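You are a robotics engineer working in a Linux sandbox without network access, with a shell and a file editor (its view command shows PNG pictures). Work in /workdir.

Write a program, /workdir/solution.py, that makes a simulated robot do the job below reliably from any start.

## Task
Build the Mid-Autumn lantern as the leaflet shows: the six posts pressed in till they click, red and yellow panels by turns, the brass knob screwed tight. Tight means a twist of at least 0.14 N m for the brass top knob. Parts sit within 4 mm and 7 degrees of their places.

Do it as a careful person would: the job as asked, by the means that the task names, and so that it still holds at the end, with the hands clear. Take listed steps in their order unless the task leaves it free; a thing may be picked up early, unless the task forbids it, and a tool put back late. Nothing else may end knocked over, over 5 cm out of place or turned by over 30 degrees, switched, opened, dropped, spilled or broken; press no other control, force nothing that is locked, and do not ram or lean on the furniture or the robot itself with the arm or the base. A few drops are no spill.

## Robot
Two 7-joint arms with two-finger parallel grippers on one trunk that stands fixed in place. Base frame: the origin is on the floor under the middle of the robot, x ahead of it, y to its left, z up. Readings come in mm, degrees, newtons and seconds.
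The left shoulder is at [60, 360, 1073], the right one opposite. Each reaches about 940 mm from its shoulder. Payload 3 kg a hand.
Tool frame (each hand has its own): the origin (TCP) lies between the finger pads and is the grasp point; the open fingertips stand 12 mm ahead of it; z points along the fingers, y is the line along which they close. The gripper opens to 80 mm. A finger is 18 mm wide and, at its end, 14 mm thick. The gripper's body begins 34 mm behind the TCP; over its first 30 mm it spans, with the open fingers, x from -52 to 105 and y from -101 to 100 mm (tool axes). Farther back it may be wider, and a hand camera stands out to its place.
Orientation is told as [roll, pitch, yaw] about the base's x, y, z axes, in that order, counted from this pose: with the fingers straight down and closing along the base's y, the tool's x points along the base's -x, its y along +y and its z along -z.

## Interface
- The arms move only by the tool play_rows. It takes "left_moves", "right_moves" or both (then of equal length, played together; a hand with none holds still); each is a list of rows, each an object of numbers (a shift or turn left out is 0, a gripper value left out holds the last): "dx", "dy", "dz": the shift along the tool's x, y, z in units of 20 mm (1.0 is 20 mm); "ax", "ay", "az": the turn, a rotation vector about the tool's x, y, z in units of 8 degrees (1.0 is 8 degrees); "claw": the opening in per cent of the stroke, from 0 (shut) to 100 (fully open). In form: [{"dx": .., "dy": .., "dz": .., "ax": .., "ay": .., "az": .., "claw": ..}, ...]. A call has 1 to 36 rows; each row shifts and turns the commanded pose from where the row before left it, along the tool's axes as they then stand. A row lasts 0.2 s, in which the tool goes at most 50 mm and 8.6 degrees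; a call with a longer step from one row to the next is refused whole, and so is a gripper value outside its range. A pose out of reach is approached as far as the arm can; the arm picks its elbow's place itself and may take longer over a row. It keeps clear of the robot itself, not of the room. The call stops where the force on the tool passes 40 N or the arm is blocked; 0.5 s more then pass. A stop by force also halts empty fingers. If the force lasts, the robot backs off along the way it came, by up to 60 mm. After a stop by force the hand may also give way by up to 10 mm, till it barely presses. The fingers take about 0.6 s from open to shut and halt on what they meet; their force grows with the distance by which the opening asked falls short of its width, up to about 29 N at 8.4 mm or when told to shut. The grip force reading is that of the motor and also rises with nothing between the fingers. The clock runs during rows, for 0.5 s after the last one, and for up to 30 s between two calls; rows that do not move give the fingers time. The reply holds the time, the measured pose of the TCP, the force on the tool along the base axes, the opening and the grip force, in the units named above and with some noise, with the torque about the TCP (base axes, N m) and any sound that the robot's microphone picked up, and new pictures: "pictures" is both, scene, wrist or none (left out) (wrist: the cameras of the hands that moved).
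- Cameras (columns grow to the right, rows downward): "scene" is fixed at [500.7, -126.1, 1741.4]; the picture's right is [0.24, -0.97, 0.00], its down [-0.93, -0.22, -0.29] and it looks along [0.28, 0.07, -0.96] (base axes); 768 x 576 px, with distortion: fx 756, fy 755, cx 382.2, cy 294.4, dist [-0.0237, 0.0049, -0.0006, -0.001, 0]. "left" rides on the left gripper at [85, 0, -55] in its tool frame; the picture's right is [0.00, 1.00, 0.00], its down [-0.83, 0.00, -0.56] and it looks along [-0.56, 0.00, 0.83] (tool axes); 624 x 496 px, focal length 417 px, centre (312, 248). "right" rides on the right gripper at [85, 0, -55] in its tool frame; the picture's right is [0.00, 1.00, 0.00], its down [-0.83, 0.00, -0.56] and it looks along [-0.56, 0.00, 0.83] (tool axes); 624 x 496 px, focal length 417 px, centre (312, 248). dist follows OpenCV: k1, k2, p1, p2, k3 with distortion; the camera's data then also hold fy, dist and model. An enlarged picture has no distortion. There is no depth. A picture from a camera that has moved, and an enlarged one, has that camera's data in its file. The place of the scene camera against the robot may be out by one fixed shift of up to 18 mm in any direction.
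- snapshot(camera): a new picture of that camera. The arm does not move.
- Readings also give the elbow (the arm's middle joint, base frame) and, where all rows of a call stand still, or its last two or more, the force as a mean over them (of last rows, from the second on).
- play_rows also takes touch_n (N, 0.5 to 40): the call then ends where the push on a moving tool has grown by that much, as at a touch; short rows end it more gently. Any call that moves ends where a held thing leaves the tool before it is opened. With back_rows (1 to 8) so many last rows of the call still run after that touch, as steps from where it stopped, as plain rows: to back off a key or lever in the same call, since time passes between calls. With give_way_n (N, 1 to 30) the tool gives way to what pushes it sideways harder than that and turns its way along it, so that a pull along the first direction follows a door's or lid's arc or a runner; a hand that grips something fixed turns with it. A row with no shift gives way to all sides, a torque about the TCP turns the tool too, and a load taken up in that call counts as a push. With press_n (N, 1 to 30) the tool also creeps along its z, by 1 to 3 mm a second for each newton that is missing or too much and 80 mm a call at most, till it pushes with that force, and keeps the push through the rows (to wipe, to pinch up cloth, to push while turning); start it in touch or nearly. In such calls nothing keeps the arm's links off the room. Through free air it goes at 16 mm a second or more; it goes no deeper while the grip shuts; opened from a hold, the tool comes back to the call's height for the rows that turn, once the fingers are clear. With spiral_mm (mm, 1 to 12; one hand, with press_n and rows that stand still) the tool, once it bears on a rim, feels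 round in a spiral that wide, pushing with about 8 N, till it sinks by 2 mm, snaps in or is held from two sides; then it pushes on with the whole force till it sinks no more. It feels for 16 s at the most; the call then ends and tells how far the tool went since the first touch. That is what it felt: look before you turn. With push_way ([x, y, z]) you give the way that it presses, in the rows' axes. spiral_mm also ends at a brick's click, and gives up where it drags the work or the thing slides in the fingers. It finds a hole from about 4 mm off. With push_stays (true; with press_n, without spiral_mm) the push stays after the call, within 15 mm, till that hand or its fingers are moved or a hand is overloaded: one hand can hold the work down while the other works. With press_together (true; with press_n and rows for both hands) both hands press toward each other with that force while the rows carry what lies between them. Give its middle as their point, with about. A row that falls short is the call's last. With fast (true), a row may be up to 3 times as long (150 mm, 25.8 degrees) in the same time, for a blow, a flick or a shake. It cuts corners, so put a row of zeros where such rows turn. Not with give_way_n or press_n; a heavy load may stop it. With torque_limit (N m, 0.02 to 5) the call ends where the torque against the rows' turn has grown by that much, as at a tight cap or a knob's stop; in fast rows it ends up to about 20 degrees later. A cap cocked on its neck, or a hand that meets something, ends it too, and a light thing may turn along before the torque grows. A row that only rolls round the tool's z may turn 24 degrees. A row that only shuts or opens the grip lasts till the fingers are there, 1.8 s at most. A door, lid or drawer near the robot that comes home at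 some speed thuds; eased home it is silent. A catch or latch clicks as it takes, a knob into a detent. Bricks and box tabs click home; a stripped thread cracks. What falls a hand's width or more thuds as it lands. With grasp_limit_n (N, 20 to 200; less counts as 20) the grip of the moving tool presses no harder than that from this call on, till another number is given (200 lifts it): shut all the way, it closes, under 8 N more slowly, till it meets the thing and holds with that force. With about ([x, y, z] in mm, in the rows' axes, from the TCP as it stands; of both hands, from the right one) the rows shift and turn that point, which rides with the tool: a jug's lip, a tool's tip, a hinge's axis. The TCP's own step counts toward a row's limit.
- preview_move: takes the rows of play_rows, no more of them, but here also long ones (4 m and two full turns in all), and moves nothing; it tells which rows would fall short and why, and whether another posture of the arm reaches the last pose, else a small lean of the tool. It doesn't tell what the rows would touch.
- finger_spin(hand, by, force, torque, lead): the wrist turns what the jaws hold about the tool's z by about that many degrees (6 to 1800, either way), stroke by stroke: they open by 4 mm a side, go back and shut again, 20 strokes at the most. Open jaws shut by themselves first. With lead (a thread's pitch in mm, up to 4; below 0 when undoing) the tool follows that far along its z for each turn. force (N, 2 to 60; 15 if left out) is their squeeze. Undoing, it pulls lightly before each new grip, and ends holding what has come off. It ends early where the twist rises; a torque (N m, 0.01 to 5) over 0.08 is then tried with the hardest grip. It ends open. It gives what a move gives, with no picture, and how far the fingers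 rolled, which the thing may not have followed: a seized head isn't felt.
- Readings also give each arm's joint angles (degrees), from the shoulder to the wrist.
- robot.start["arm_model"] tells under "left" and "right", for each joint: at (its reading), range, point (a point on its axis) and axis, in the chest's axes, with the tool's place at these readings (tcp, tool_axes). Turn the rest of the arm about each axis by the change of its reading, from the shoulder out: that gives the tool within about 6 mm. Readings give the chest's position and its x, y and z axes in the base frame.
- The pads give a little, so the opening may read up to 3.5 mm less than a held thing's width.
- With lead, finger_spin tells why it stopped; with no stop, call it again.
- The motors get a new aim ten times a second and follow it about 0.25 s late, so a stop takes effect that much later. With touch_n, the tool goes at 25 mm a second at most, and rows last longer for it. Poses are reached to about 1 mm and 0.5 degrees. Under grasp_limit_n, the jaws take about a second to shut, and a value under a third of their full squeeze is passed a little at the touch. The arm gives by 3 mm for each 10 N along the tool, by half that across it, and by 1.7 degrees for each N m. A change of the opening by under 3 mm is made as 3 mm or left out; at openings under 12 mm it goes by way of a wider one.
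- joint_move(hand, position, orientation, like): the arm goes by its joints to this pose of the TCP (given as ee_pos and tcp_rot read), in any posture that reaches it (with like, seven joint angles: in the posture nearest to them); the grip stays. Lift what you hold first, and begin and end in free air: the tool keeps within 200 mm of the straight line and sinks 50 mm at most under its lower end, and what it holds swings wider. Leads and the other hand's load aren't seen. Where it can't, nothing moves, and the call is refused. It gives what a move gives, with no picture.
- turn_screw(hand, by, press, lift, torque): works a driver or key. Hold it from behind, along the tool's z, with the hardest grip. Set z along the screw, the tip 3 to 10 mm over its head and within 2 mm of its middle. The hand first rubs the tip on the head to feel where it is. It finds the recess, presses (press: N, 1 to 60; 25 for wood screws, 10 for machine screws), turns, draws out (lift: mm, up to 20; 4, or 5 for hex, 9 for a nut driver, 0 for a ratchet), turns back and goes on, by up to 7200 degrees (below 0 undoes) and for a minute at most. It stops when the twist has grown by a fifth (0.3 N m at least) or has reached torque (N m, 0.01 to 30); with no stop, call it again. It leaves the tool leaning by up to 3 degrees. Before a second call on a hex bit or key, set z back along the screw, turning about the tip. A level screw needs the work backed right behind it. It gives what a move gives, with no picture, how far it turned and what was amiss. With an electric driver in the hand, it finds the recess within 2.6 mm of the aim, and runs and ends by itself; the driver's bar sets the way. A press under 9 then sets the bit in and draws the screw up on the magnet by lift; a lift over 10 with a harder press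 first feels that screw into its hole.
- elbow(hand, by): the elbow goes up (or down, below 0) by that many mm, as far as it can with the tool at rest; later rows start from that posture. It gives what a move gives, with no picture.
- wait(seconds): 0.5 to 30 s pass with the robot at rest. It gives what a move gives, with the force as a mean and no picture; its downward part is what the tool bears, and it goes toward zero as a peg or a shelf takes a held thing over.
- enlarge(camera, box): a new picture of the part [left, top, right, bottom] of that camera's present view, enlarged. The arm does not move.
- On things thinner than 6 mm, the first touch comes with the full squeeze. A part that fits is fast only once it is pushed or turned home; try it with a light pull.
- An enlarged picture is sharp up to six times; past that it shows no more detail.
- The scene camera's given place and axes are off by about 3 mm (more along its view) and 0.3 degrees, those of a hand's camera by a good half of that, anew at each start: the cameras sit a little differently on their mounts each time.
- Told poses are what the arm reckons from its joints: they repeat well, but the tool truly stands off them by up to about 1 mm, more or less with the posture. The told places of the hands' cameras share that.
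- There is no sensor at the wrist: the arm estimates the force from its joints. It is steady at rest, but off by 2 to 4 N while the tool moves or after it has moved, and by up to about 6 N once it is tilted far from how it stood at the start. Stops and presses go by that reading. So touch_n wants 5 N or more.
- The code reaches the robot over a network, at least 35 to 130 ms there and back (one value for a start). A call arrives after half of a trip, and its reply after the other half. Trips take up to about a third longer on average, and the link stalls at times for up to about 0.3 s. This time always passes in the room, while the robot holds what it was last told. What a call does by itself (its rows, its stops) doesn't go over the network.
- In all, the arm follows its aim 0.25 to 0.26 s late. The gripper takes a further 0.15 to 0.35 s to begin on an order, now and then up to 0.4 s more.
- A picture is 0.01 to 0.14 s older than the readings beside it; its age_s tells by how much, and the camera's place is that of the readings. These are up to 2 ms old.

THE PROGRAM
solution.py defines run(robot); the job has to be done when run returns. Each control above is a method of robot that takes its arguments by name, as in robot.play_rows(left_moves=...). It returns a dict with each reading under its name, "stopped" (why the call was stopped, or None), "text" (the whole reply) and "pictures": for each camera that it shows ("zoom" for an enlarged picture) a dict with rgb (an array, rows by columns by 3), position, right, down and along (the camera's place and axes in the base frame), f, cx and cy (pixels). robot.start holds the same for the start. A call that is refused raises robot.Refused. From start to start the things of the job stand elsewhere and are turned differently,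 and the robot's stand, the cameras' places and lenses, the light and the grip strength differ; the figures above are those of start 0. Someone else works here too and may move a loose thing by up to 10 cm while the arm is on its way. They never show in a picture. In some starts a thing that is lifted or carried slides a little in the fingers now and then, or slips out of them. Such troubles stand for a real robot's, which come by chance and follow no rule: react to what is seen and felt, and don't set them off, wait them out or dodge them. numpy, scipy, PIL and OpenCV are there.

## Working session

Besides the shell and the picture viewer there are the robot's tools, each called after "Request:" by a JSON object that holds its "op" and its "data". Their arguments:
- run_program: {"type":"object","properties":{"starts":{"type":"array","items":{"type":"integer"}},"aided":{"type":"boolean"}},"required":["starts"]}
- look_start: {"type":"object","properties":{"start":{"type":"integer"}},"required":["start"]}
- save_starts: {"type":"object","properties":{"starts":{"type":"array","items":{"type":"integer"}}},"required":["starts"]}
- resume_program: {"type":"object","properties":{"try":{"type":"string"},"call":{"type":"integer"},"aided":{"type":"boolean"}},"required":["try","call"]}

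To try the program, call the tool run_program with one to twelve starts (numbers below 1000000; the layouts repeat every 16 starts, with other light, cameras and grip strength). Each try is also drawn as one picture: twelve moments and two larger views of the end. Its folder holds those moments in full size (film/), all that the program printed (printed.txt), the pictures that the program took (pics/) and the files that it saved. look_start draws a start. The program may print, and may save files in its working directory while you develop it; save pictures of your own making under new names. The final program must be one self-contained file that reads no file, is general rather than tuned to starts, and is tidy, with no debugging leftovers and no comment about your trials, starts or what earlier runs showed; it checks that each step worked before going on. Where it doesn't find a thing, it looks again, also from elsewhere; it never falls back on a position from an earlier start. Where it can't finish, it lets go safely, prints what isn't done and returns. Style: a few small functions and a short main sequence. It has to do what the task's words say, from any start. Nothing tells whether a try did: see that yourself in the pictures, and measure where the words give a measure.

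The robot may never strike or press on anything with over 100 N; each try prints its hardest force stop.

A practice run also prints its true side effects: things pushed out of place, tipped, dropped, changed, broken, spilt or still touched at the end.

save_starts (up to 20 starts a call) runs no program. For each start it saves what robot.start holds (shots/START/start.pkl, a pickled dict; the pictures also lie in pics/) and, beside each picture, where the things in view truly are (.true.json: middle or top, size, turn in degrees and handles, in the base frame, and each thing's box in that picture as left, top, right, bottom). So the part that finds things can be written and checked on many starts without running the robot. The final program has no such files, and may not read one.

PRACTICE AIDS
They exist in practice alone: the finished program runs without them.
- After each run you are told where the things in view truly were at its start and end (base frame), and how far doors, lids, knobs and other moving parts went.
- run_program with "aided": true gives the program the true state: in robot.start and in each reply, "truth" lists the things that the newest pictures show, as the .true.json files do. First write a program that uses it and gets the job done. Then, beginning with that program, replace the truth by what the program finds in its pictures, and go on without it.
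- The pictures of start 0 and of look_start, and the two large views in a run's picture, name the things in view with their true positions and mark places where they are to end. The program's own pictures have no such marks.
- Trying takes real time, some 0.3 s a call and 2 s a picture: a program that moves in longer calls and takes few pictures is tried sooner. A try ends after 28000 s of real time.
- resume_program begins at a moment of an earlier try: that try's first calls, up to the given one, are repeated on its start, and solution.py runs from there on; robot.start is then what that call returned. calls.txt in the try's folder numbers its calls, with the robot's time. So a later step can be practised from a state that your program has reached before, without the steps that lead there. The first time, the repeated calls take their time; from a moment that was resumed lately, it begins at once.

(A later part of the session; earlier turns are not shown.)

```bash
cd /workdir && cat src/c_parts.py src/d_hand.py
```

```text
# ---------------------------------------------------------------- what the parts look like

POST_SEATS = np.arange(-2.5, 3) * 42
PANEL_SEATS = np.arange(-2.5, 3) * 38

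# name: (period of its yaw, [(colour, weight, points)]); a weight below 0 means "not this colour".
# The first mark holds at any yaw.
MARKS = {
    "base": (60, [("red", 1, np.vstack([ring(20, 17, 3), ring(42, 17)])),
                  ("brass", 1, np.vstack([ring(8, 0, 6) + c for c in ring(68, 29, 6)])),
                  ("red", -1, np.vstack([ring(100, 8, 6), ring(86, 8, 6, 30)]))]),
    "frame": (60, [("red", 0.3, ring(8, 14, 6)),
                   ("red", 2, np.vstack([ring(r, 7, 6) for r in (25, 45, 60)] + [ring(59, 7, 6, 30)])),
                   ("bare", 1, np.vstack([ring(38, 4, 6, 30), ring(76, 4, 6, 30)]))]),
    "roof": (1, [("green", 2, np.vstack([ring(73, 5, 17), ring(50, 16, 17)])),
                 ("brass", 0.5, ring(8, 42, 6)), ("green", -1, ring(86, 3, 17))]),
    "drum": (1, [("brass", 1.5, np.vstack([ring(13, 67, 7), ring(23, 67, 11)])),
                 ("brass", -1, ring(33, 67)), ("bare", -0.5, ring(18, 5, 6)), ("bare", 0.5, ring(42, 0))]),
    "candle": (1, [("white", 1, np.vstack([ring(6, 84, 6), ring(15, 14, 7)])),
                   ("white", -0.5, grid(0, 0, (30, 38, 46, 54, 62, 84, 84))),
                   ("bare", -2, np.vstack([ring(15, 14), ring(6, 84, 6)])), ("bare", 1, ring(28, 7))]),
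    "knob": (1, [("gold", 1, np.vstack([ring(0, 11, 1), ring(6, 11, 6)])), ("bare", 1, ring(25, 8, 16))]),
    "post rack": (180, [("gold", 0.5, ring(16, 12, 6)),
                        ("gold", 1, grid((0, -17, 17), np.arange(-3, 4) * 40, 12)),
                        ("gold", 2, grid(0, POST_SEATS, (60, 90, 115, 128))),
                        ("gold", -2, grid(0, np.arange(-3, 4) * 42, (100, 125))),
                        ("gold", -1, grid((-30, 30), np.arange(-3, 4) * 45, 6))]),
    "panel rack": (180, [("bare", -0.5, ring(25, 12, 8)),
                         ("gold", 2, grid((-31, 31), np.arange(-3, 4) * 36, 12)),
                         ("bare", -1, grid((-20, 20), PANEL_SEATS, (60, 100))),
                         ("gold", 1, grid((-20, 0, 20), PANEL_SEATS, 121)),
                         ("bare", 1, grid((-41, 41), np.arange(-3, 4) * 36, 6)),
                         ("bare", 1, grid((-25, 0, 25), (-121, 121), 6))]),
}

LIGHT, DARK = np.array([0.4, 0.4, 0.2]), np.array([-0.4, -0.4, -0.2])
WARM, RED, BRASS = np.array([1.5, 0, -1.5]), np.array([1.5, -1.5, 0]), np.array([0, 1.0, 0])


def turned(model, at):
    rows = model.copy()
    rows[:, :3] = apply(at, model[:, :3])
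    rows[:, 3:6], rows[:, 10:] = model[:, 3:6] @ at[:3, :3].T, model[:, 10:] @ at[:3, :3].T
    return rows


def six(model):
    return np.vstack([turned(model, place(yaw=angle)) for angle in SIXTHS])


def joint(x):
    """The dark line across a panel's top bar."""
    return np.vstack([line((x - 0.3, -1.3, 115.5), (x - 0.3, 1.3, 115.5), LIGHT, 6),
                      line((x + 0.3, 1.3, 115.5), (x + 0.3, -1.3, 115.5), LIGHT, 6)])


EDGES = {
    "base": six(circle(9.3, 29, BRASS, 20, (68, 0, 0))),
    "frame": np.vstack([six(np.vstack([circle(4, 8, -RED - LIGHT, 12, (68, 0, 0)),
                                       line((62, 20.5, 8), (48.8, 43.4, 8), RED, 8)])),
                        circle(3.2, 14, DARK, 24)]),
    "roof": np.vstack([circle(79, 3, -RED, 53), circle(3.2, 42, DARK, 20)]),
    "drum": np.vstack([circle(27, 67, LIGHT, 40), circle(3.05, 79, DARK)]),
    "candle": np.vstack([circle(9, 84, LIGHT), circle(3.05, 84, DARK), circle(19, 14, LIGHT, side=1)]),
    "knob": np.vstack([rod(11, 2, 18, WARM, 8), circle(11, 0.5, WARM, side=1), rod(3.3, 27, 27.2, WARM, 2), rod(1.8, 29.5, 29.7, WARM, 2)]),
    "post": np.vstack([rod(6, 25, 116, WARM, 16), rod(3.4, 122, 126, WARM, 3)] + [
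        circle(6, node + edge, LIGHT * edge, 24, side=1) for node in (40, 82) for edge in (-0.8, 0.8)]),
    "panel": np.vstack([line((-22, -2, 115), (22, -2, 115), LIGHT, 8), line((22, 2, 115), (-22, 2, 115), LIGHT, 8),
                        joint(-20), joint(20)]),
    "held panel": np.vstack([line((-23.5, -2, 2), (-23.5, -2, 112), LIGHT, 16), line((-23.5, 2, 112), (-23.5, 2, 2), LIGHT, 16),
                             line((-24, 1.3, 0.5), (-24, -1.3, 0.5), LIGHT, 10), joint(-20)]),
}

# ---------------------------------------------------------------- the room that the parts take

def tube(radius, low, high):
    count = max(4, int(radius * 1.3))
    return np.vstack([ring(radius, z, count) for z in np.linspace(low, high, 2 + int((high - low) / 5))])


def slab(x, y, low, high):
    spread = lambda a, b: np.linspace(a, b, 2 + int((b - a) / 7))
    return grid(spread(-x, x), spread(-y, y), spread(low, high))


BULK = {
    "base": np.vstack([tube(2.5, 17, 204), tube(77, 5, 29), ring(83, 17, 6), ring(45, 17, 30)]),
    "candle": np.vstack([tube(19, 0, 14), tube(9, 14, 84)]),
    "drum": np.vstack([tube(27, 0, 67), ring(17, 67, 20), tube(8, 67, 79)]),
    "frame": np.vstack([ring(77, 8, 6), tube(11, 14, 14)] + [ring(r, 8, 6) for r in range(16, 75, 5)] + [ring(66, 8, 60)]),
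    "roof": np.vstack([ring(r, 3 + (79 - r) * 0.42, int(r * 1.2)) for r in range(79, 15, -7)] + [tube(13, 29, 42)]),
    "knob": np.vstack([tube(11, 0, 19), tube(3, 24, 32)]),
    "post": np.vstack([tube(6, 0, 120), tube(3.4, 123, 126), ring(1.2, 131, 4)]),
    "panel": slab(24, 2, 0, 116),
    "post rack": np.vstack([slab(22, 127, 12, 12), slab(10, 115, 28, 28)]),
    "panel rack": np.vstack([slab(35, 114, 12, 12), slab(28, 105, 32, 32)]),
}
LYING = place(-9.5, 0, 11, pitch=90)  # the knob on its side, seen from the table under its middle
BULK["lying knob"] = apply(LYING, BULK["knob"])
MARKS["lying knob"] = (360, [("bare", -1, ring(5, 11, 6)),
                             ("bare", -1, grid((-8, 0, 8), (-9.5, 9.5), 11)), ("bare", -1, grid((13, 16, 19), 0, 11)),
                             ("bare", 1, grid((-7, 0, 7), (-13, 13), 11)), ("bare", 1, grid(-12.5, (-8, 0, 8), 11)),
                             ("bare", 1, np.vstack([grid(14, (-9.5, 9.5), 11), grid(19, (-6, 6), 11), grid(25, 0, 11)]))])

MARKS["standing knob"] = (1, [("bare", -1, ring(5, 11, 6)), ("bare", -2, ring(9.5, 19, 16)), ("bare", 2, ring(13, 19, 16)),
                              ("bare", 1, ring(18, 11))])

# ---------------------------------------------------------------- the hands

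CLEAR = 945.0  # nothing in the workplace is as tall as this


def hand_boxes(opening):
    """The hand as boxes (low corner, high corner) in the tool frame; the finger pads come first."""
    gap = opening / 2
    fingers = [((-9, gap, -7), (9, gap + 14, 12)), ((-10, gap + 1, -20), (10, gap + 20, -7)),
               ((-11, gap + 1, -34), (11, gap + 26, -20))]
    mirrored = [((a[0], -b[1], a[2]), (b[0], -a[1], b[2])) for a, b in fingers]
    return np.array(fingers + mirrored + [
        ((-20, -101, -107), (20, 101, -34)), ((-52, -15, -88), (-20, 15, -45)),
        ((72, -15, -80), (100, 15, -46)), ((20, -15, -92), (90, 15, -70)),
        ((-44, -44, -260), (44, 44, -107))], float)


class Hand:
    def __init__(self, robot, side):
        self.robot, self.side, self.state = robot, side, robot.start
        self.sign = 1 if side == "left" else -1
        self.shoulder = np.array([60.0, 360.0 * self.sign, 1073.0])
        self.white, self.mount, self.heard = None, np.zeros(6), ""
        self.pose = np.zeros(5)
        self.resync()

    def read(self, name):
        return self.state[f"{self.side}_{name}"]

    def measured(self):
        return tool([*self.read("ee_pos"), *self.read("tcp_rot")[::-1]])

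    def mid_yaw(self, point):
        """The yaw at which the last joint is in the middle of its range."""
        return heading(point - self.shoulder) - 45 * self.sign

    def pose_of(self, matrix, afresh=False):
        """The pose with the yaw nearest to the present one, or, afresh, to the middle of the range."""
        near = self.mid_yaw(matrix[:3, 3]) if afresh else self.pose[3]
        yaw = near + wrap(heading(matrix[:3, 1]) - 90 - near)
        pitch = np.degrees(np.arctan2(-matrix[:3, 2] @ polar(1, yaw), -matrix[2, 2]))
        return np.r_[matrix[:3, 3], yaw, pitch]

    def ease(self, pose):
        """Roughly how far (mm) a pose lies within the arm's reach."""
        wrist = apply(tool(pose), (0, 0, -207)) - self.shoulder
        axis = tool(pose)[:3, 2]
        along = wrist @ axis
        stretch = np.hypot(along, norm(wrist - along * axis) - 88)
        return min(705 - stretch, 3 * (150 + min(abs(pose[4]), 30) * 1.3 - abs(pose[3] - self.mid_yaw(pose[:3]))))

    def rows(self, poses, pace, turn=7):
        rows, aim, last = [], self.aim, self.pose
        for goal in poses:
            change = np.subtract(goal, last)
            count = np.ceil(max(norm(change[:3]) / pace, norm(change[3:]) / turn))
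            for pose in np.linspace(last, goal, int(count) + 1)[1:]:
                step, aim = inv(aim) @ tool(pose), tool(pose)
                values = np.r_[step[:3, 3] / 20, Rotation.from_matrix(step[:3, :3]).as_rotvec(degrees=True) / 8]
                rows.append(dict(zip(("dx", "dy", "dz", "ax", "ay", "az"), values.tolist())))
            last = goal
        return rows

    def reaches(self, pose, hang):
        reply = self.robot.preview_move(**{self.side + "_moves": self.rows(self.route(pose, hang), 150, 30) + [{}]})
        return "fall short" not in reply["text"]

    def play(self, rows, **options):
        for first in range(0, len(rows), 36):
            self.state = self.robot.play_rows(**{self.side + "_moves": rows[first:first + 36]}, **options)
            self.heard += str(self.state.get("heard", ""))
            if self.state["stopped"]:
                break
        return self.state["stopped"]

    def resync(self):
        self.aim = self.measured()
        self.pose = self.pose_of(self.aim)

    def slide(self, *poses, pace=40, **options):
        """Moves through the poses in straight lines. Gives the reason if it was stopped."""
        start, goal = self.pose, np.array(poses[-1], float)
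        stopped = self.play(self.rows(poses, pace) + [{}] * 2, **options)
        if stopped:
            way = goal[:3] - start[:3]
            goal = start + (goal - start) * ((self.measured()[:3, 3] - start[:3]) @ way) / max(way @ way, 1e-6)
        self.pose, self.aim = goal, tool(goal)
        off = inv(self.aim) @ self.measured() - np.eye(4)
        if norm(off[:, 3]) > 2.0 or abs(off[:3, :3]).max() > 0.011:
            self.resync()
        return stopped

    def push(self, depth):
        """Aims so much lower, whether or not the tool can follow."""
        goal = raised(self.pose, -depth)
        if self.play(self.rows([goal], 3) + [{}] * 2):
            self.resync()
            raise Trouble(f"the {self.side} hand pushed too hard")
        self.pose, self.aim = goal, tool(goal)

    def lower(self, pose, pace=5):
        """Goes down to the pose by feel; a touch counts if it comes twice. Gives how far short it stopped."""
        for _ in range(2):
            if not self.slide(pose, pace=pace, touch_n=6):
                break
        return self.measured()[2, 3] - pose[2]

    def move(self, *poses, **options):
        """Moves through free air, and makes sure that the last pose is reached."""
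        for path in (poses, poses[-1:], poses[-1:]):
            stopped = self.slide(*path, **options)
            gap = norm(self.pose - poses[-1])
            if stopped or gap > 10:
                raise Trouble(f"the {self.side} arm did not get there: {stopped or 'out of reach'}")
            if gap == 0:
                break

    def route(self, pose, hang):
        """The way over the top of everything; a long turn is made upright and well within reach."""
        start, end = at_height(self.pose, CLEAR + hang), at_height(pose, CLEAR + hang)
        swing = abs(end[3] - start[3]) > 70 and max(abs(start[4]), abs(end[4])) > 20
        if not swing and min(map(self.ease, np.linspace(start, end, 9))) >= min(self.ease(start), self.ease(end), 10) - 1:
            return start, end, pose
        return start, self.relaxed(start), self.relaxed(end), end, pose

    def relaxed(self, pose):
        out, middle = pose[:2] - self.shoulder[:2], self.mid_yaw(pose[:3])
        return np.r_[pose[:2] + unit(out) * min(0, 700 - norm(out)), pose[2], np.clip(pose[3], middle - 135, middle + 135), 0]

    def travel(self, pose, hang=10):
        self.move(*self.route(np.array(pose, float), hang))

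    def resting(self):
        return self.pose[1] * self.sign > 440 and self.pose[0] < 490

    def rest(self):
        self.travel([480, 450 * self.sign, 1080, 0, 0])

    def fingers(self):
        """Points all over the fingers."""
        boxes = hand_boxes(self.read("gripper_width"))[:6]
        return apply(self.measured(), np.vstack([grid(*np.linspace(low, high, 5).T) for low, high in boxes]))

    def grip(self, *openings):
        self.play([row for opening in openings for row in ({"claw": opening / 0.8}, {}, {})])
        return self.read("gripper_width")

    def snapshot(self):
        picture = self.robot.snapshot(camera=self.side)["pictures"][self.side]
        if self.white is None:
            self.white = table_colour(picture)
        self.lens = picture["f"], np.array([picture["cx"], picture["cy"]]), np.array(picture["rgb"].shape[1::-1])
        return View(picture, self.white, self.mount)

    def close_up(self, points, margin=12):
        """An enlarged picture that holds the points."""
        f, centre, size = self.lens
        local = apply(inv(self.measured() @ CAMERA), points)
        pixels = centre + f * local[:, :2] / local[:, 2:]
        half = max((np.ptp(pixels, axis=0) / 2 + margin * f / local[:, 2].mean()) / size) * size
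        half = np.clip(half, size / 12, size / 2)
        middle = np.clip((pixels.min(0) + pixels.max(0)) / 2, half, size - half)
        box = np.r_[middle - half, middle + half].round().astype(int).tolist()
        return View(self.robot.enlarge(camera=self.side, box=box)["pictures"]["zoom"], self.white, self.mount)


CAMERA = place(85, 0, -55, pitch=-34.2) @ place(yaw=90)


def at_height(pose, least):
    return np.r_[pose[:2], max(pose[2], least), pose[3:]]


def raised(pose, by):
    return pose + np.array([0, 0, by, 0, 0])


def watching(point, distance, yaw, pitch):
    """The pose from which the hand's camera looks straight at a point."""
    return np.r_[point - apply(tool([0, 0, 0, yaw, pitch]) @ CAMERA, (0, 0, distance)), yaw, pitch]
```

```bash
cd /workdir && cat src/e_bench.py src/f_carry.py
```

```text
# ---------------------------------------------------------------- the workplace

WHOLE_TABLE = (545, 900), (-540, 500)
ON_TABLE = 5, 5, 0, 0, 0, 3  # how far a thing may be off, along and about its x, y, z
IN_HAND = 3, 1, 1.5, 0.5, 3, 0.5


def kind(name):
    return name.rstrip("0123456789 ")


class Bench:
    """The hands, and each thing with its place on what carries it: the table, a hand or another thing."""

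    def __init__(self, robot):
        self.left, self.right = self.hands = Hand(robot, "left"), Hand(robot, "right")
        self.things, self.fence = {}, np.zeros((0, 3))

    def origin(self, carrier):
        if carrier is None:
            return np.eye(4)
        return getattr(self, carrier).measured() if carrier in ("left", "right") else self.where(carrier)

    def where(self, name):
        carrier, at = self.things[name]
        return self.origin(carrier) @ at

    def note(self, name, at, carrier=None):
        self.things[name] = carrier, inv(self.origin(carrier)) @ at

    def cloud(self, *without):
        """Points all over the things, but for the named ones and what they carry."""
        names = [name for name, (carrier, _) in self.things.items() if name not in without and carrier not in without]
        return np.vstack([self.fence] + [apply(self.where(name), BULK[kind(name)]) for name in names])

    def use(self, hand):
        """Gets the other hand out of the way."""
        other = self.left if hand is self.right else self.right
        if not other.resting():
            other.rest()
        return hand

    def overview(self, hand, y):
        self.use(hand).travel([600, y, 1085, 0, 10])
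        hand.grip(80)
        return hand.snapshot()

    def survey(self):
        return [self.overview(hand, y) for hand, y in
                ((self.right, -330), (self.right, -90), (self.left, 50), (self.left, 290))]


def unhidden(model, at, eye, cloud):
    """The edges that no point of the cloud hides from the eye."""
    sight, cloud = apply(at, model[:, :3]) - eye, cloud - eye
    along = unit(sight) @ cloud.T
    hides = ((cloud ** 2).sum(1) - along ** 2 < 10) & (along < norm(sight, axis=1)[:, None] - 8)
    return model[~hides.any(1)]


def measure(bench, hand, name):
    """Fits a thing in a close-up from where the hand stands. Gives its place and the share that agrees."""
    held = bench.things[name][0] == hand.side
    model = EDGES.get("held " * held + kind(name), EDGES[kind(name)])
    view = hand.close_up(apply(bench.where(name), model[:, :3]), 9 + model[:, 6].max())
    at, others = bench.where(name), [apply(bench.where(other), BULK[kind(other)]) for other in bench.things if other != name]
    model = unhidden(model, at, view.eye, np.vstack(others + [hand.fingers()]))
    model = model[outline(view, model, at)[2] > 0]
    if len(model) < 15:
        return at, 0.0
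    play = np.array(IN_HAND if held else ON_TABLE) * (1, 1, 1, *[name != "drum"] * 3)  # its lean does not show
    return fit([view], model, shifted(view, model, at, 6 if held else 9), play, 3)


def find_all(bench):
    views = bench.survey()
    for name in ("base", "frame", "roof", "drum", "candle", "post rack", "panel rack"):
        period, marks = MARKS[name]
        at, score = search(views, marks, period, WHOLE_TABLE)
        bench.note(name, at)
        print(name, at[:2, 3], score)
    at, score = max((search([v], MARKS["knob"][1], 1, WHOLE_TABLE) for v in views), key=lambda r: r[1])
    bench.note("lying knob", at)
    faces = [apply(bench.where("panel rack"), grid(range(-14, 15, 4), y, range(100, 118, 4))) for y in PANEL_SEATS]
    redness = [np.nanmean([view.colour("red", face) for view in views]) for face in faces]
    for i, seat in enumerate(np.argsort(redness)[::-1]):  # panels 0 to 2 are the red ones
        bench.things[f"panel {i}"] = "panel rack", place(0, PANEL_SEATS[seat], 12)
        bench.things[f"post {i}"] = "post rack", place(0, POST_SEATS[i], 12)
    cloud, middle = bench.cloud(), bench.where("base")[1, 3]
    back, right, left = cloud[:, 0].max() + 12, min(cloud[:, 1].min() - 30, middle - 430), max(cloud[:, 1].max() + 30, middle + 450)
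    bench.fence = np.vstack([grid(back, np.arange(right, left, 12), np.arange(TABLE, 1000, 12)),
                             grid(np.arange(TABLE_EDGE, back, 12), (right, left), np.arange(TABLE, TABLE + 90, 12))])


def calibrate(bench, hand, name):
    """Finds how the camera sits on the hand, from pictures of a thing taken all round."""
    at, views, mount = bench.where(name), [], np.zeros(6)
    outward = heading(at[:3, 3] - bench.use(hand).shoulder)
    for turn, pitch, distance, aside in ((10, 0, 380, 125), (10, 0, 380, -125), (-160, 30, 360, 125), (-160, 30, 360, -125)):
        yaw = outward + turn * hand.sign
        hand.travel(watching(at[:3, 3] + polar(aside, yaw + 90), distance, yaw, pitch))
        views.append(hand.close_up(apply(at, ring(80, 15))))
    at, _ = fit(views, EDGES[name], at, (9, 9, 0, 0, 0, 4), 7)
    at, agree = fit(views, EDGES[name], at, (3, 3, 0.5, 0, 0, 2), 4, mount)
    print(hand.side, "mount", mount.round(2), agree, at[:3, 3].round(2), heading(at[:, 0]))
    hand.mount = mount
    bench.note(name, at)


def around(at, reach):
    return [(max(c - reach, low), min(c + reach, high)) for c, (low, high) in zip(at[:2, 3], WHOLE_TABLE)]


def knob_name(bench):
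    return "knob" if "knob" in bench.things else "lying knob"


def find_knob(bench):
    """Looks straight down on the knob to see if it stands or which way it points."""
    at = bench.where(knob_name(bench))
    hand = bench.left if at[1, 3] > -120 else bench.right
    bench.use(hand).travel(watching(at[:3, 3], 340, heading(at[:3, 3] - hand.shoulder) + 180 * -hand.sign, 34))
    view = hand.close_up(apply(at, ring(40, 11)))
    found = {name: search([view], *MARKS[form][::-1], around(at, 25))
             for name, form in (("knob", "standing knob"), ("lying knob", "lying knob"))}
    name = max(found, key=lambda name: found[name][1])
    at, score = found[name]
    print(name, at[:2, 3], heading(at[:, 0]), [f[1] for f in found.values()])
    if score < 0.9:
        raise Trouble("the knob is not where it was")
    del bench.things[knob_name(bench)]
    bench.note(name, at)


# ---------------------------------------------------------------- picking up and putting down

class Hold(namedtuple("Hold", "x z yaw pitch width spare")):
    """The pose of a hand on a thing, the width between the pads, and how much wider they open."""

    @property
    def matrix(self):
        return tool((self.x, 0, self.z, self.yaw, self.pitch))

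    @property
    def hang(self):
        """How far the thing hangs below the hand on the way; the base is never lifted high."""
        return self.z if self.z < 150 else 0


# name: (turn after which it looks the same, holds). A lean lets the hand pass the rod, or reach farther.
HOLDS = {
    "candle": (15, [Hold(0, 79, 0, pitch, 16, 20) for pitch in (45, 55)]),
    "drum": (15, [Hold(0, 84, 0, pitch, 15, 20) for pitch in (45, 55)]),
    "base": (360, [Hold(0, 190, yaw, pitch, 4.7, 25) for pitch in (20, -20, 35, -35) for yaw in range(0, 360, 20)]),
    "post": (15, [Hold(0, 111, 0, pitch, 12, 14) for pitch in (0, 12, -12, 22, -22, 30, -30)]),
    "panel": (180, [Hold(9.5, 117.5, 0, 30, 3.2, 8), Hold(12, 117.5, 0, 25, 3.2, 8)]),
    "frame": (60, [Hold(34, 13.5, 0, 0, 6.2, 14)]),
    "roof": (15, [Hold(0, 43 + abs(pitch) / 10, 0, pitch, 25, 20) for pitch in (0, 12, -12, 22, -22)]),
    "knob": (15, [Hold(0, 16, 0, 0, 21, 16)]),
    "lying knob": (360, [Hold(0, 14.5 + abs(pitch) / 10, yaw + skew, pitch, 21 + abs(skew) / 5, 14)
                         for yaw in (0, 180) for skew in (0, 15, -15, 30, -30) for pitch in (0, 20, -20, 40, -40)]),
}
Plan = namedtuple("Plan", "hand hold start end")


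def clearance(pose, opening, cloud):
    """The least distance from the hand to the points and to the table."""
    boxes = hand_boxes(opening)
    local = apply(inv(tool(pose)), cloud[np.hypot(*(cloud[:, :2] - pose[:2]).T) < 220])[:, None]
    outside = np.maximum(boxes[:, 0] - local, local - boxes[:, 1])
    gaps = norm(np.maximum(outside, 0), axis=2) + np.minimum(outside.max(2), 0)
    up = tool(pose)[2, :3]
    lowest = pose[2] + np.minimum(boxes[6:, 0] * up, boxes[6:, 1] * up).sum(1).min()
    return min(gaps.min(initial=99), lowest - TABLE)


def ways(hand, hold, places, cloud):
    """The poses, with their merit, in which the hand has this hold on a thing at these places; the best first."""
    found = []
    for at in places:
        pose = hand.pose_of(at @ hold.matrix, afresh=True)
        ease = min(hand.ease(pose), hand.ease(at_height(pose, CLEAR + hold.hang)))
        if ease > 0:
            found.append((min(clearance(pose, hold.width + hold.spare, cloud), ease / 2, 10) + min(ease, 120) / 100, pose))
    return sorted([way for way in found if way[0] > 1.5], key=lambda way: -way[0])


def plan(bench, name, goals, holds=None):
    """Chooses a hand, its hold, and its poses where the thing is and at one of the goals."""
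    period, usual = HOLDS[kind(name)]
    turns = [place(yaw=turn) for turn in range(0, 360, period)]
    cloud, options = bench.cloud(name), []
    for hand, hold in itertools.product(bench.hands, holds or usual):
        starts = ways(hand, hold, [bench.where(name) @ turn for turn in turns], cloud)
        ends = ways(hand, hold, [goal @ turn for goal in goals for turn in turns], cloud) if starts else []
        if ends:
            cost = abs(hold.pitch) / 10 + hold.width / 2 + 1.5 * hand.resting() + 5 * (not hand.mount.any())
            merit = min(starts[0][0], ends[0][0]) - cost
            options.append((merit, hand, hold, starts, ends))
    for merit, hand, hold, *both in sorted(options, key=lambda option: -option[0])[:12]:
        poses = [next((pose for _, pose in found[:4] if bench.use(hand).reaches(pose, hold.hang)), None) for found in both]
        if all(pose is not None for pose in poses):
            print("plan", name, hand.side, tuple(hold), [round(f[0][0], 1) for f in both], *poses)
            return Plan(hand, hold, *poses)
    raise NoWay("there is no way to carry it")


def check_grip(hand, hold):
    if not hold.width * 0.6 - 1 < hand.read("gripper_width") < hold.width + 4:
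        raise Trouble("it is not between the fingers")


def pick(bench, name, route):
    """Looks at the thing from above, and grips it."""
    hand, hold, pose, _ = route
    bench.use(hand).travel(at_height(pose, CLEAR + 10))
    bench.note(name, tool(pose) @ inv(hold.matrix), bench.things[name][0])
    if kind(name) in EDGES:
        at, agree = measure(bench, hand, name)
        if agree < 0.35:
            raise Trouble("it is not where it was")
        pose = hand.pose_of(at @ hold.matrix)
    hand.grip(hold.width + hold.spare)
    hand.move(raised(pose, 32))
    if hand.lower(pose, 25) > 2.5:
        raise Trouble("the fingers met something on the way down")
    print("picked", name, hand.grip(0))
    check_grip(hand, hold)
    bench.things[name] = hand.side, inv(hold.matrix)


def let_go(bench, name, route, at, carrier=None):
    width = route.hand.read("gripper_width")
    route.hand.grip(width + 3.4, width + route.hold.spare)  # the first gap is too narrow to topple in
    bench.note(name, at, carrier)
    route.hand.move(at_height(route.hand.pose, CLEAR + 10))


def set_down(bench, name, route):
    hand, hold, _, end = route
    check_grip(hand, hold)
    if hand.lower(raised(end, -0.5)) > 6:
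        raise Trouble("it met something on the way down")
    let_go(bench, name, route, tool(end) @ inv(hold.matrix))


def carry(bench, name, route):
    """Takes a thing to another place on the table."""
    pick(bench, name, route)
    route.hand.travel(raised(route.end, 20), route.hold.hang + 20)
    set_down(bench, name, route)


def free_spots(cloud, room, wish):
    """Places along the table's front that are so far from all the points, the nearest to the wish first."""
    spots = grid(np.arange(wish[0], 800, 10), np.arange(-500, 450, 10), TABLE)
    spots = spots[KDTree(cloud[:, :2]).query(spots[:, :2])[0] > room]
    if not len(spots):
        raise NoWay("there is no free place")
    return spots[np.argsort(norm((spots[:, :2] - wish) * (4, 1), axis=1))]
```

```bash
cd /workdir && cat src/f_room.py src/g_lantern.py src/z_main.py dev/hooks.py dev/x10.py dev/load.py dev/views.py
```

```text
# ---------------------------------------------------------------- making ready

FLIP = Hold(4, 16.5, 0, 46, 21, 14)
NOWHERE = np.zeros((0, 3))


def lay_aside(bench, name, room, wish, keep_clear=NOWHERE, yaws=range(150, 330, 30)):
    """Takes a thing to a free place near the wished one."""
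    spots = free_spots(np.vstack([bench.cloud(name), keep_clear]), room, wish)[:16:4]
    if "knob" in name:
        find_knob(bench)
        name = knob_name(bench)
    carry(bench, name, plan(bench, name, [place(*spot, yaw) for spot in spots for yaw in yaws]))


def low_way(start, site, cloud):
    """The bent line along which the base keeps farthest from the points."""
    rim = apply(start, np.linspace(ring(83, 0, 6), ring(83, 0, 6, 60), 8).reshape(-1, 3)) - start[:3, 3]
    bends = grid(range(-90, 91, 15), range(-90, 91, 15), 0)
    middles = (start[:3, 3] + site) / 2 + bends
    lines = np.hstack([np.linspace(start[:3, 3], middles, 12, axis=1), np.linspace(middles, site, 12, axis=1)])
    gaps = KDTree(cloud[:, :2]).query((lines[:, :, None] + rim)[..., :2])[0].min(2)
    best = np.argmin(np.exp(-gaps / 4).sum(1) + norm(bends, axis=1) / 1000)
    print("way", lines[best, 11], site, gaps[best].round())
    return lines[best]


def clear_site(bench):
    """Chooses where to build, within easy reach, and clears that place and the way to it."""
    cloud = bench.cloud("base", "frame", knob_name(bench))
    site = free_spots(cloud, 103, (635, -100))[0]
    line = low_way(bench.where("base"), site, cloud)
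    keep_clear = np.vstack([line, (line[:, None] + ring(90, 0, 40)).reshape(-1, 3)])
    if norm(line - bench.where("frame")[:3, 3], axis=1).min() < 180:
        lay_aside(bench, "frame", 90, (630, site[1] + 180), keep_clear)
    if norm(site - bench.where(knob_name(bench))[:3, 3]) < 250:
        aside = 45, (610, site[1] + 300), keep_clear
        try:
            lay_aside(bench, knob_name(bench), *aside)
        except NoWay:  # then one hand passes it to the other
            lay_aside(bench, knob_name(bench), 45, site[:2])
            lay_aside(bench, knob_name(bench), *aside)
    return line


def bring_base_near(bench):
    """Carries the base by its rod, just above the table, and turns it so that all its slots can be reached."""
    line = clear_site(bench)
    site, yaw = line[-1], heading(bench.where("base")[:, 0])
    turn = wrap(heading(site - bench.right.shoulder) + 15 - yaw, 60)
    hand, hold, _, end = route = plan(bench, "base", [place(*site, yaw + turn)])
    pick(bench, "base", route)
    start = raised(hand.pose, 15)
    hand.move(start, *(start + np.r_[spot - line[0], 0, 0] for spot in (line[11], site)), raised(end, 15), pace=20)
    set_down(bench, "base", route)


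def stand_knob(bench):
    """Takes the knob with the hand leaning one way, and sets it down with the hand leaning the other."""
    for last in (False, False, True):
        find_knob(bench)
        if "knob" in bench.things:
            return
        spot = bench.where("lying knob")[:3, 3]
        goals = [place(*spot + (0, 0, 3), yaw, 16) @ inv(LYING) for yaw in range(0, 360, 30)]
        try:
            route = plan(bench, "lying knob", goals, [FLIP])
            break
        except NoWay:
            if last:
                raise
            lay_aside(bench, "lying knob", 140, (610, spot[1]), yaws=[180])
    carry(bench, "lying knob", route)
    del bench.things["lying knob"]
    bench.note("knob", place(*spot))


# ---------------------------------------------------------------- the steps of the leaflet

# name: heights above its seat at which it first meets the lantern, and at which it is let go
ENTRIES = {"candle": (187, 25), "drum": (167, 5), "post": (12, 0), "panel": (12, -0.7),
           "frame": (67, 0), "roof": (53, 0), "knob": (11, 0)}
NUDGES = (0, 0), (0, 0), (0.8, 0), (-0.8, 0), (0, 0.7), (0, -0.7)


def steer(bench, hand, name, goal, entry):
    """Brings the held thing just over its entry, steering by the measured pose. Gives the pose for the goal."""
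    grasp = bench.things[name][1]
    pose = hand.pose_of(goal @ inv(grasp))
    pose[:3] += (goal - tool(pose) @ grasp)[:3, 3]
    hand.move(np.r_[pose[:2], hand.pose[2], pose[3:]])
    for height in (18, 12, 7, 2.5):
        if hand.lower(raised(pose, entry + height), 25 if height == 18 else 3) > 3:
            break
        error = (goal - bench.where(name))[:2, 3]
        print("   steer", height, error @ goal[:2, :2])
        pose[:2] += error * (1 if height == 18 else 0.7)
    return pose


def seat_part(bench, name, route, carrier, seat):
    """Lines the held thing up with its seat by eye and lowers it there by feel."""
    hand, hold, _, end = route
    entry, release = ENTRIES[kind(name)]
    for nudge in NUDGES:
        hand.move(at_height(end, max(875, end[2] - hold.z + entry + 25) + hold.z))
        check_grip(hand, hold)
        at, agree = measure(bench, hand, name)
        print("   in hand", (hold.matrix @ inv(hand.measured()) @ at)[:3, 3], agree)
        if agree > 0.5:
            bench.note(name, at, hand.side)
        at, agree = measure(bench, hand, carrier)
        if agree > 0.5:
            bench.note(carrier, at, bench.things[carrier][0])
        pose = steer(bench, hand, name, bench.where(carrier) @ seat @ place(*nudge), entry)
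        short = hand.lower(raised(pose, max(release, entry - 8)), 3)
        if short < 2 and name != 'knob':
            short = hand.lower(raised(pose, release), 5 if entry < 100 else 12)
        print("   short", short, hand.read("wrist_force"))
        if short < (10 if name == "knob" else 3):
            return
    raise Trouble("it does not go into its place")


def press_home(hand):
    hand.heard, depth = "", 0
    while "snap" not in hand.heard and depth < 32 and hand.read("wrist_force")[2] < 31:
        step = 4 if depth else 8
        hand.push(step)
        depth += step
    print("   pressed", depth, hand.read("wrist_force"), hand.heard)
    hand.push(hand.pose[2] - hand.measured()[2, 3])
    if "snap" not in hand.heard:
        raise Trouble("it did not click")


def install(bench, name, seat, carrier="base", finish=None):
    """Takes a part and sets it at its seat on the carrier."""
    route = plan(bench, name, [bench.where(carrier) @ seat @ place(z=ENTRIES[kind(name)][1])])
    seat = inv(bench.where(carrier)) @ tool(raised(route.end, -ENTRIES[kind(name)][1])) @ inv(route.hold.matrix)
    pick(bench, name, route)
    route.hand.move(raised(route.hand.pose, 25), pace=15)
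    route.hand.travel(at_height(route.end, CLEAR + route.hold.hang), route.hold.hang)
    seat_part(bench, name, route, carrier, seat)
    if finish:
        finish(route.hand)
    let_go(bench, name, route, bench.where(carrier) @ seat, carrier)
    at, agree = measure(bench, route.hand, carrier)
    if agree > 0.5:
        bench.note(carrier, at, bench.things[carrier][0])
    at, agree = measure(bench, route.hand, name)
    print("   sits", (inv(bench.where(name)) @ at)[:3, 3], agree)
    return route


def screw_tight(hand):
    for _ in range(3):
        hand.state = hand.robot.finger_spin(hand=hand.side, by=1800, force=15, torque=0.19, lead=1)
        print(hand.state["text"])
        hand.resync()
        if hand.state["stopped"]:
            break


# ---------------------------------------------------------------- the job

def steps(bench):
    yield find_all,
    yield calibrate, bench.left, "frame"
    yield install, "candle", place(z=17)
    yield install, "drum", place(z=37)
    yield bring_base_near,
    yield calibrate, bench.right, "base"
    for i, angle in enumerate(SIXTHS):
        yield install, f"post {i}", place(*polar(68, angle, 17)), "base", press_home
    for i, angle in enumerate((30, 150, 270, 90, 210, 330)):
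        yield install, f"panel {i}", place(*polar(58.9, angle, 17), angle + 90)
    yield install, "frame", place(z=137)
    yield install, "roof", place(z=151)
    yield stand_knob,
    yield install, "knob", place(z=42), "roof", screw_tight
import pickle, time
from PIL import Image
np.set_printoptions(precision=2, suppress=True, linewidth=200, legacy='1.25')
class Spy:
    """dev only: numbers the calls, logs them, keeps the pictures"""
    def __init__(s, robot, first=0): s.r, s.start, s.Refused, s.n = robot, robot.start, robot.Refused, first; s.log=open('log.txt','w'); globals()['SPY']=s
    def __getattr__(s, name):
        def call(**k):
            t=time.time(); r = getattr(s.r, name)(**k); s.n += 1
            h = 'left' if 'left_moves' in k or 'left' in (k.get('hand'), k.get('camera')) else 'right'
            opts = {a: b for a, b in k.items() if 'moves' not in a}
            if name in ('snapshot','enlarge'):
                for p in r['pictures'].values(): p['n']=s.n
                line=str([a for a in r if a not in('pictures','text')])+str(r.get(h+'_ee_pos',''))
            elif name=='preview_move': line=r['text'][:150].replace('\n',' ')
            else: line = f"t{r['time']} {r[h+'_ee_pos']} {r[h+'_tcp_rot']} F{r[h+'_wrist_force']} w{r[h+'_gripper_width']} g{r[h+'_gripper_force']} q{r[h+'_joint angles']} {(r['stopped'] or '')[:110]} {r.get('heard','')}"
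            if r.get('truth') and name in ('snapshot','enlarge'):
                with open('truth.txt','a') as f: f.write(f"{s.n} {r['truth']}\n")
            s.log.write(f"{s.n} {h[0]} {name} {len(k.get(h+'_moves',[]))} {opts} {line} [{time.time()-t:.1f}s]\n"); s.log.flush(); s.last=r
            return r
        return call
_View = View
class View(_View):
    def __init__(s, picture, white, mount):
        super().__init__(picture, white, mount); s.raw = picture['rgb']; s.n = picture.get('n',0)
        pickle.dump((dict(picture, rgb=cv2.imencode('.png',picture['rgb'])[1]), white, mount.copy()), open(f'v{s.n:04d}.pkl', 'wb'))
_fit = fit
def fit(views, model, at, *a, **k):
    out, agree = _fit(views, model, at, *a, **k)
    for v in views:
        im = v.raw.copy(); px, _, sc = outline(v, model, out)
        for u in px[sc > 0]: cv2.circle(im, tuple(int(c) for c in np.clip(u,-99,9999) * 16), 20, (0, 255, 255), -1, cv2.LINE_AA, 4)
        cv2.putText(im, f'{v.n} {agree:.2f}', (5, 490), 0, 0.8, (255, 255, 255), 2)
        Image.fromarray(im).save(f'f{v.n:04d}.jpg', quality=88)
    SPY.log.write(f'   fit {[v.n for v in views]} {out[:3,3]} rpy{Rotation.from_matrix(out[:3,:3]).as_euler("xyz",degrees=True)} moved{out[:3,3]-at[:3,3]} agree {agree:.2f}\n')
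    return out, agree
def dump(bench, name='bench'):
    pickle.dump(dict(n=SPY.n, bench={k:v for k,v in bench.__dict__.items() if k not in('left','right','hands')}, hands=[{k:v for k,v in h.__dict__.items() if k not in('robot','state')} for h in bench.hands]), open(name+'.pkl','wb'))
    print('dump', name, 'after call', SPY.n)
def restore(robot, d):
    bench = Bench(Spy(robot, d['n'])); bench.__dict__.update(d['bench'])
    for h, s in zip(bench.hands, d['hands']): h.__dict__.update(s)
    return bench
def recover(bench):
    for hand in bench.hands:
        hand.resync()
        for name in [n for n,(c,_) in bench.things.items() if c==hand.side]:
            if hand.read('gripper_width')>1.5: raise SystemExit('still holds '+name)
            print('LOST',name,'at',hand.pose)
            if kind(name) in('post','panel'):
                hand.grip(80); p=hand.pose.copy(); hand.move(at_height(hand.pose,CLEAR+60))
                for dy in(-100,100): hand.travel([620,p[1]+dy,1085,0,10]); hand.snapshot()
                raise SystemExit('lost '+name)
            bench.note(name,place(*hand.pose[:2],TABLE))
        if hand.pose[2]<CLEAR:
            hand.grip(hand.read('gripper_width')+6); hand.move(at_height(hand.pose,CLEAR+10))
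    views=bench.survey()
    for name in [n for n,(c,_) in bench.things.items() if c is None]:
        period,marks=MARKS['knob' if 'knob' in name else name]
        old=search(views,marks,period,around(bench.where(name),8)); new=search(views,marks,period,around(bench.where(name),150))
        d=norm(new[0][:2,3]-bench.where(name)[:2,3])
        print('   again',name,round(old[1],2),round(new[1],2),new[0][:2,3],round(d))
        if 'rack' in name or name=='base':
            if new[1]>old[1]+0.15 and new[1]>0.75: bench.note(name,new[0]); print('MOVED',name)
        else:
            if new[1]<0.75: raise SystemExit('not found '+name)
            bench.note(name,new[0])
def save(bench,i):
    pickle.dump(dict(n=SPY.n, bench={k:v for k,v in bench.__dict__.items() if k not in('left','right','hands')}, hands=[{k:v for k,v in h.__dict__.items() if k not in('robot','state')} for h in bench.hands]), open(f's{i}.pkl','wb'))
def run(robot):
    import contextlib,sys,traceback
    bench=Bench(Spy(robot)); t0=time.time(); out=sys.stdout
    def say(*a): print(*a); print(*a,file=out)
    with open('full.txt','w',buffering=1) as f, contextlib.redirect_stdout(f):
      try:
        for i,(step,*args) in enumerate(steps(bench)):
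            label=' '.join([step.__name__]+[a for a in args if isinstance(a,str)][:1])
            print('==',i,label,'call',SPY.n,'t',max(h.state['time'] for h in bench.hands),'real',round(time.time()-t0)); save(bench,i)
            for attempt in range(4):
                try:
                    if attempt: recover(bench)
                    if attempt and label=='install knob': stand_knob(bench)
                    step(bench,*args); break
                except Trouble as e: say('TROUBLE',label,str(e)[:100],'call',SPY.n)
            else: raise SystemExit('gave up')
        for h in bench.hands: h.rest()
        say('done')
      except SystemExit as e:
        say('STOP',e)
        for c in ('scene','left','right'): SPY.snapshot(camera=c)
      except Exception: say(traceback.format_exc()[-600:])
import glob,sys
sys.path.insert(0,'/workdir/dev')
from data import *
from PIL import Image
for f in sorted(glob.glob('/workdir/src/[a-y]_*.py')): exec(compile(open(f).read(),f,'exec'))
def dots(view,rgb,P,col=(0,255,255),r=1):
    for u in view.pixels(np.array(P,float)): cv2.circle(rgb,tuple(int(a) for a in np.clip(u,-99,9999)*16),int(r*16),col,-1,cv2.LINE_AA,4)
def sheet(ims,name,cols=3,sc=.8):
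    ims=[cv2.resize(i,(int(624*sc),int(496*sc)),interpolation=cv2.INTER_AREA) for i in ims]
    while len(ims)%cols: ims.append(ims[0]*0)
    Image.fromarray(np.vstack([np.hstack(ims[i:i+cols]) for i in range(0,len(ims),cols)])).save(name)
def view(run,n,mount=None):
    p,w,m=pickle.load(open(glob.glob(f'/workdir/runs/{run}*/v{n:04d}.pkl')[0],'rb')); p['rgb']=cv2.imdecode(p['rgb'],1)
    v=View(p,w,m if mount is None else mount); v.raw=p['rgb']; return v
def overlay(v,model,M):
    im=v.raw.copy(); px,n,s=outline(v,model,M)
    for u in px[s>0]: cv2.circle(im,tuple(int(a) for a in np.clip(u,-99,9999)*16),20,(0,255,255),-1,cv2.LINE_AA,4)
    return im
def rpy(M): return Rotation.from_matrix(M[:3,:3]).as_euler('xyz',degrees=True)
np.set_printoptions(precision=2, suppress=True, linewidth=200, legacy='1.25')
def surv_views(s):
    sv=survey(s); w={}
    out=[]
    for i,(h,p) in enumerate(sv):
        k=i//2; w.setdefault(k,table_colour(p)); v=View(p,w[k],np.zeros(6)); v.raw=p['rgb']; out.append(v)
    return out
class FakeRobot:
    start={f'{s}_{k}':v for s,y in(('left',450),('right',-450)) for k,v in(('ee_pos',[480,y,1080]),('tcp_rot',[0,0,0]),('gripper_width',80))}

import re
def handstate(run,n):
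    last=None
    for l in open(glob.glob(f'/workdir/runs/{run}*/log.txt')[0]):
        m=re.match(r'(\d+) (\w) play_rows.* t[\d.]+ (\[.*?\]) (\[.*?\]).* w([\d.]+)',l)
        if m and int(m[1])<n: last=tool([*eval(m[3]),*eval(m[4])[::-1]]),float(m[5])
    return last
def fingers_at(H,w): return apply(H, np.vstack([grid(*np.linspace(low, high, 5).T) for low, high in hand_boxes(w)[:6]]))
# views.py run cols scale n1 n2 ... : montage of saved views (fit overlay if any)
exec(open('/workdir/dev/load.py').read())
import os
run=sys.argv[1]; ims=[]
for n in map(int,sys.argv[4:]):
    f=glob.glob(f'/workdir/runs/{run}*/f{n:04d}.jpg')
    im=np.array(Image.open(f[0])) if f else view(run,n).raw.copy()
    if not f: cv2.putText(im,str(n),(5,490),0,.8,(255,255,255),2)
    ims.append(im)
sheet(ims,'/workdir/tmp/m.png',int(sys.argv[2]),float(sys.argv[3]))
```

```bash
cd /workdir; cat dev/dry.py dev/dryall.sh dev/findall.py; ls runs | tail -30; ls runs/026_start39 | head -30; nproc
```

```text
# dry.py [layouts] : runs the whole job without a simulator: planning, reach and clearance along every row
exec(open('/workdir/dev/load.py').read()); exec(open('/workdir/src/z_main.py').read())
import time,io,contextlib,traceback
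LAY=pickle.load(open('/workdir/tmp/layouts.pkl','rb'))
class Dry:
    class Refused(Exception): pass
    def __init__(s):
        s.start=dict(FakeRobot.start); s.st=dict(s.start,stopped=None,heard='snap',text='',left_wrist_force=[0,0,0],right_wrist_force=[0,0,0])
        s.M={h:tool([480,y,1080,0,0]) for h,y in(('left',450),('right',-450))}; s.rows=0; s.calls=0; s.worst=(99,); s.ease=(999,); s.target=()
    def preview_move(s,**k): return dict(text='')
    def finger_spin(s,**k): return dict(s.st,stopped='tight')
    def play_rows(s,**k):
        h='left' if 'left_moves' in k else 'right'; hand=getattr(s.bench,h); s.calls+=1
        held=[n for n,(c,_) in s.bench.things.items() if c==h]
        cloud=s.bench.cloud(*held,*s.target) if s.bench.things else np.zeros((0,3))
        for r in k[h+'_moves']:
            s.rows+=1; g=lambda *n:np.array([r.get(a,0) for a in n]); D=np.eye(4); D[:3,3]=g('dx','dy','dz')*20; D[:3,:3]=Rotation.from_rotvec(g('ax','ay','az')*8,degrees=True).as_matrix()
            s.M[h]=s.M[h]@D
            if 'claw' in r: s.st[h+'_gripper_width']=r['claw']*.8 or s.width
            if 'dx' in r:
                p=hand.pose_of(s.M[h],True); s.ease=min(s.ease,(round(hand.ease(p)),tuple(p.round())))
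                if p[2]<1010: s.worst=min(s.worst,(round(clearance(p,s.st[h+'_gripper_width'],cloud),1),tuple(p.round())))
        M=s.M[h]@np.diag([-1,1,-1,1]); s.st[h+'_ee_pos']=M[:3,3].copy(); s.st[h+'_tcp_rot']=rpy(M)
        return dict(s.st)
_plan=plan
def plan(bench,name,*a,**k):
    r=_plan(bench,name,*a,**k); R.width=r.hold.width; R.target=(name,); return r
def measure(bench,hand,name): return bench.where(name),1.0
def find_all(bench): bench.things,bench.fence=dict(LAY[S][0]),LAY[S][1]
Hand.close_up=lambda *a,**k:None
_search=search
def find_knob(bench): pass
def fit(views,model,at,play,window=4,mount=None):
    if mount is not None: mount[:]=0.01
    return at,1.0
verbose='-v' in sys.argv
for S in [int(a) for a in sys.argv[1:] if a!='-v'] or range(16):
    R=Dry(); bench=R.bench=Bench(R); t=time.time(); out=[]
    for step,*args in steps(bench):
        buf=io.StringIO(); R.worst=(99,); R.ease=(999,); label=step.__name__+' '+' '.join(a for a in args if isinstance(a,str))
        try:
            with contextlib.redirect_stdout(buf): step(bench,*args)
        except Trouble as e:
            print(S,'TROUBLE',label,e,'\n'+buf.getvalue()); break
        plans=[l for l in buf.getvalue().splitlines() if l.startswith(('plan','way'))]
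        if verbose: print(label,'clear',R.worst[0],'ease',R.ease[0],*plans,sep='  ')
        elif R.worst[0]<2.7 or R.ease[0]<8: print('  ',S,label,'clear',R.worst[0],np.array(R.worst[1:]),'ease',R.ease[0],np.array(R.ease[1:]))
        out+=[l.split(' (')[0].split()[-1][0] for l in plans if l[0]=='p']
    print(S,'base',bench.where('base')[:2,3],''.join(out),'rows',R.rows,'calls',R.calls,round(time.time()-t),'s',flush=True)
cd /workdir; export OMP_NUM_THREADS=1 OPENBLAS_NUM_THREADS=1
timeout 550 python dev/dry.py 0 1 2 3 4 5 6 7 > tmp/dry_a.txt 2>&1 &
timeout 550 python dev/dry.py 8 9 10 11 12 13 14 15 > tmp/dry_b.txt 2>&1; wait; cat tmp/dry_a.txt tmp/dry_b.txt | cut -c1-220
exec(open('/workdir/dev/load.py').read())
import time
out={}
for s in range(16):
    b=Bench(FakeRobot()); vs=surv_views(s); b.survey=lambda: vs
    import io,contextlib
    buf=io.StringIO(); t=time.time()
    with contextlib.redirect_stdout(buf): find_all(b)
    T=truth(s)
    errs={k:norm(b.where(k)[:2,3]-T[k][0]['centre'][:2]).round(1) for k in('base','frame','roof','drum','candle')}
    errs['posts']=max(min(norm(b.where(f'post {i}')[:2,3]-t['centre'][:2]) for i in range(6)) for t in T['post']).round(1)
    errs['red']=max(min(norm(b.where(f'panel {i}')[:2,3]-t['centre'][:2]) for i in range(3)) for t in T['red']).round(1)
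    sc=[round(float(l.split()[-1]),2) for l in buf.getvalue().splitlines()]
    print(s,{k:float(v) for k,v in errs.items()},sc,b.where('lying knob')[:2,3],round(time.time()-t,1))
    k=b.where('lying knob'); best=None
    for v in vs:
        at,score=search([v],MARKS['lying knob'][1],360,[(c-15,c+15) for c in k[:2,3]])
        if best is None or score>best[1]: best=at,score
    print('    knob',best[0][:2,3],heading(best[0][:,0]).round(),best[1].round(2))
    b.note('lying knob',best[0])
    out[s]=(b.things,b.fence)
pickle.dump(out,open('/workdir/tmp/layouts.pkl','wb'))
018_start0
019_start0
020_start0
021_start0
022_start0
023_start10
023_start11
023_start12
023_start13
023_start14
023_start15
023_start8
023_start9
024_start14
025_start17
025_start19
025_start21
025_start26
026_start32
026_start34
026_start36
026_start38
026_start39
026_start40
026_start41
026_start43
026_start44
026_start45
026_start46
026_start47
calls.txt
f0016.jpg
f0018.jpg
f0020.jpg
f0022.jpg
f0027.jpg
f0036.jpg
f0037.jpg
f0048.jpg
f0049.jpg
f0053.jpg
f0061.jpg
f0072.jpg
f0073.jpg
f0077.jpg
f0118.jpg
f0128.jpg
f0130.jpg
f0132.jpg
f0134.jpg
f0138.jpg
f0146.jpg
f0147.jpg
f0159.jpg
f0160.jpg
f0164.jpg
f0172.jpg
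f0173.jpg
f0187.jpg
f0188.jpg
2
```

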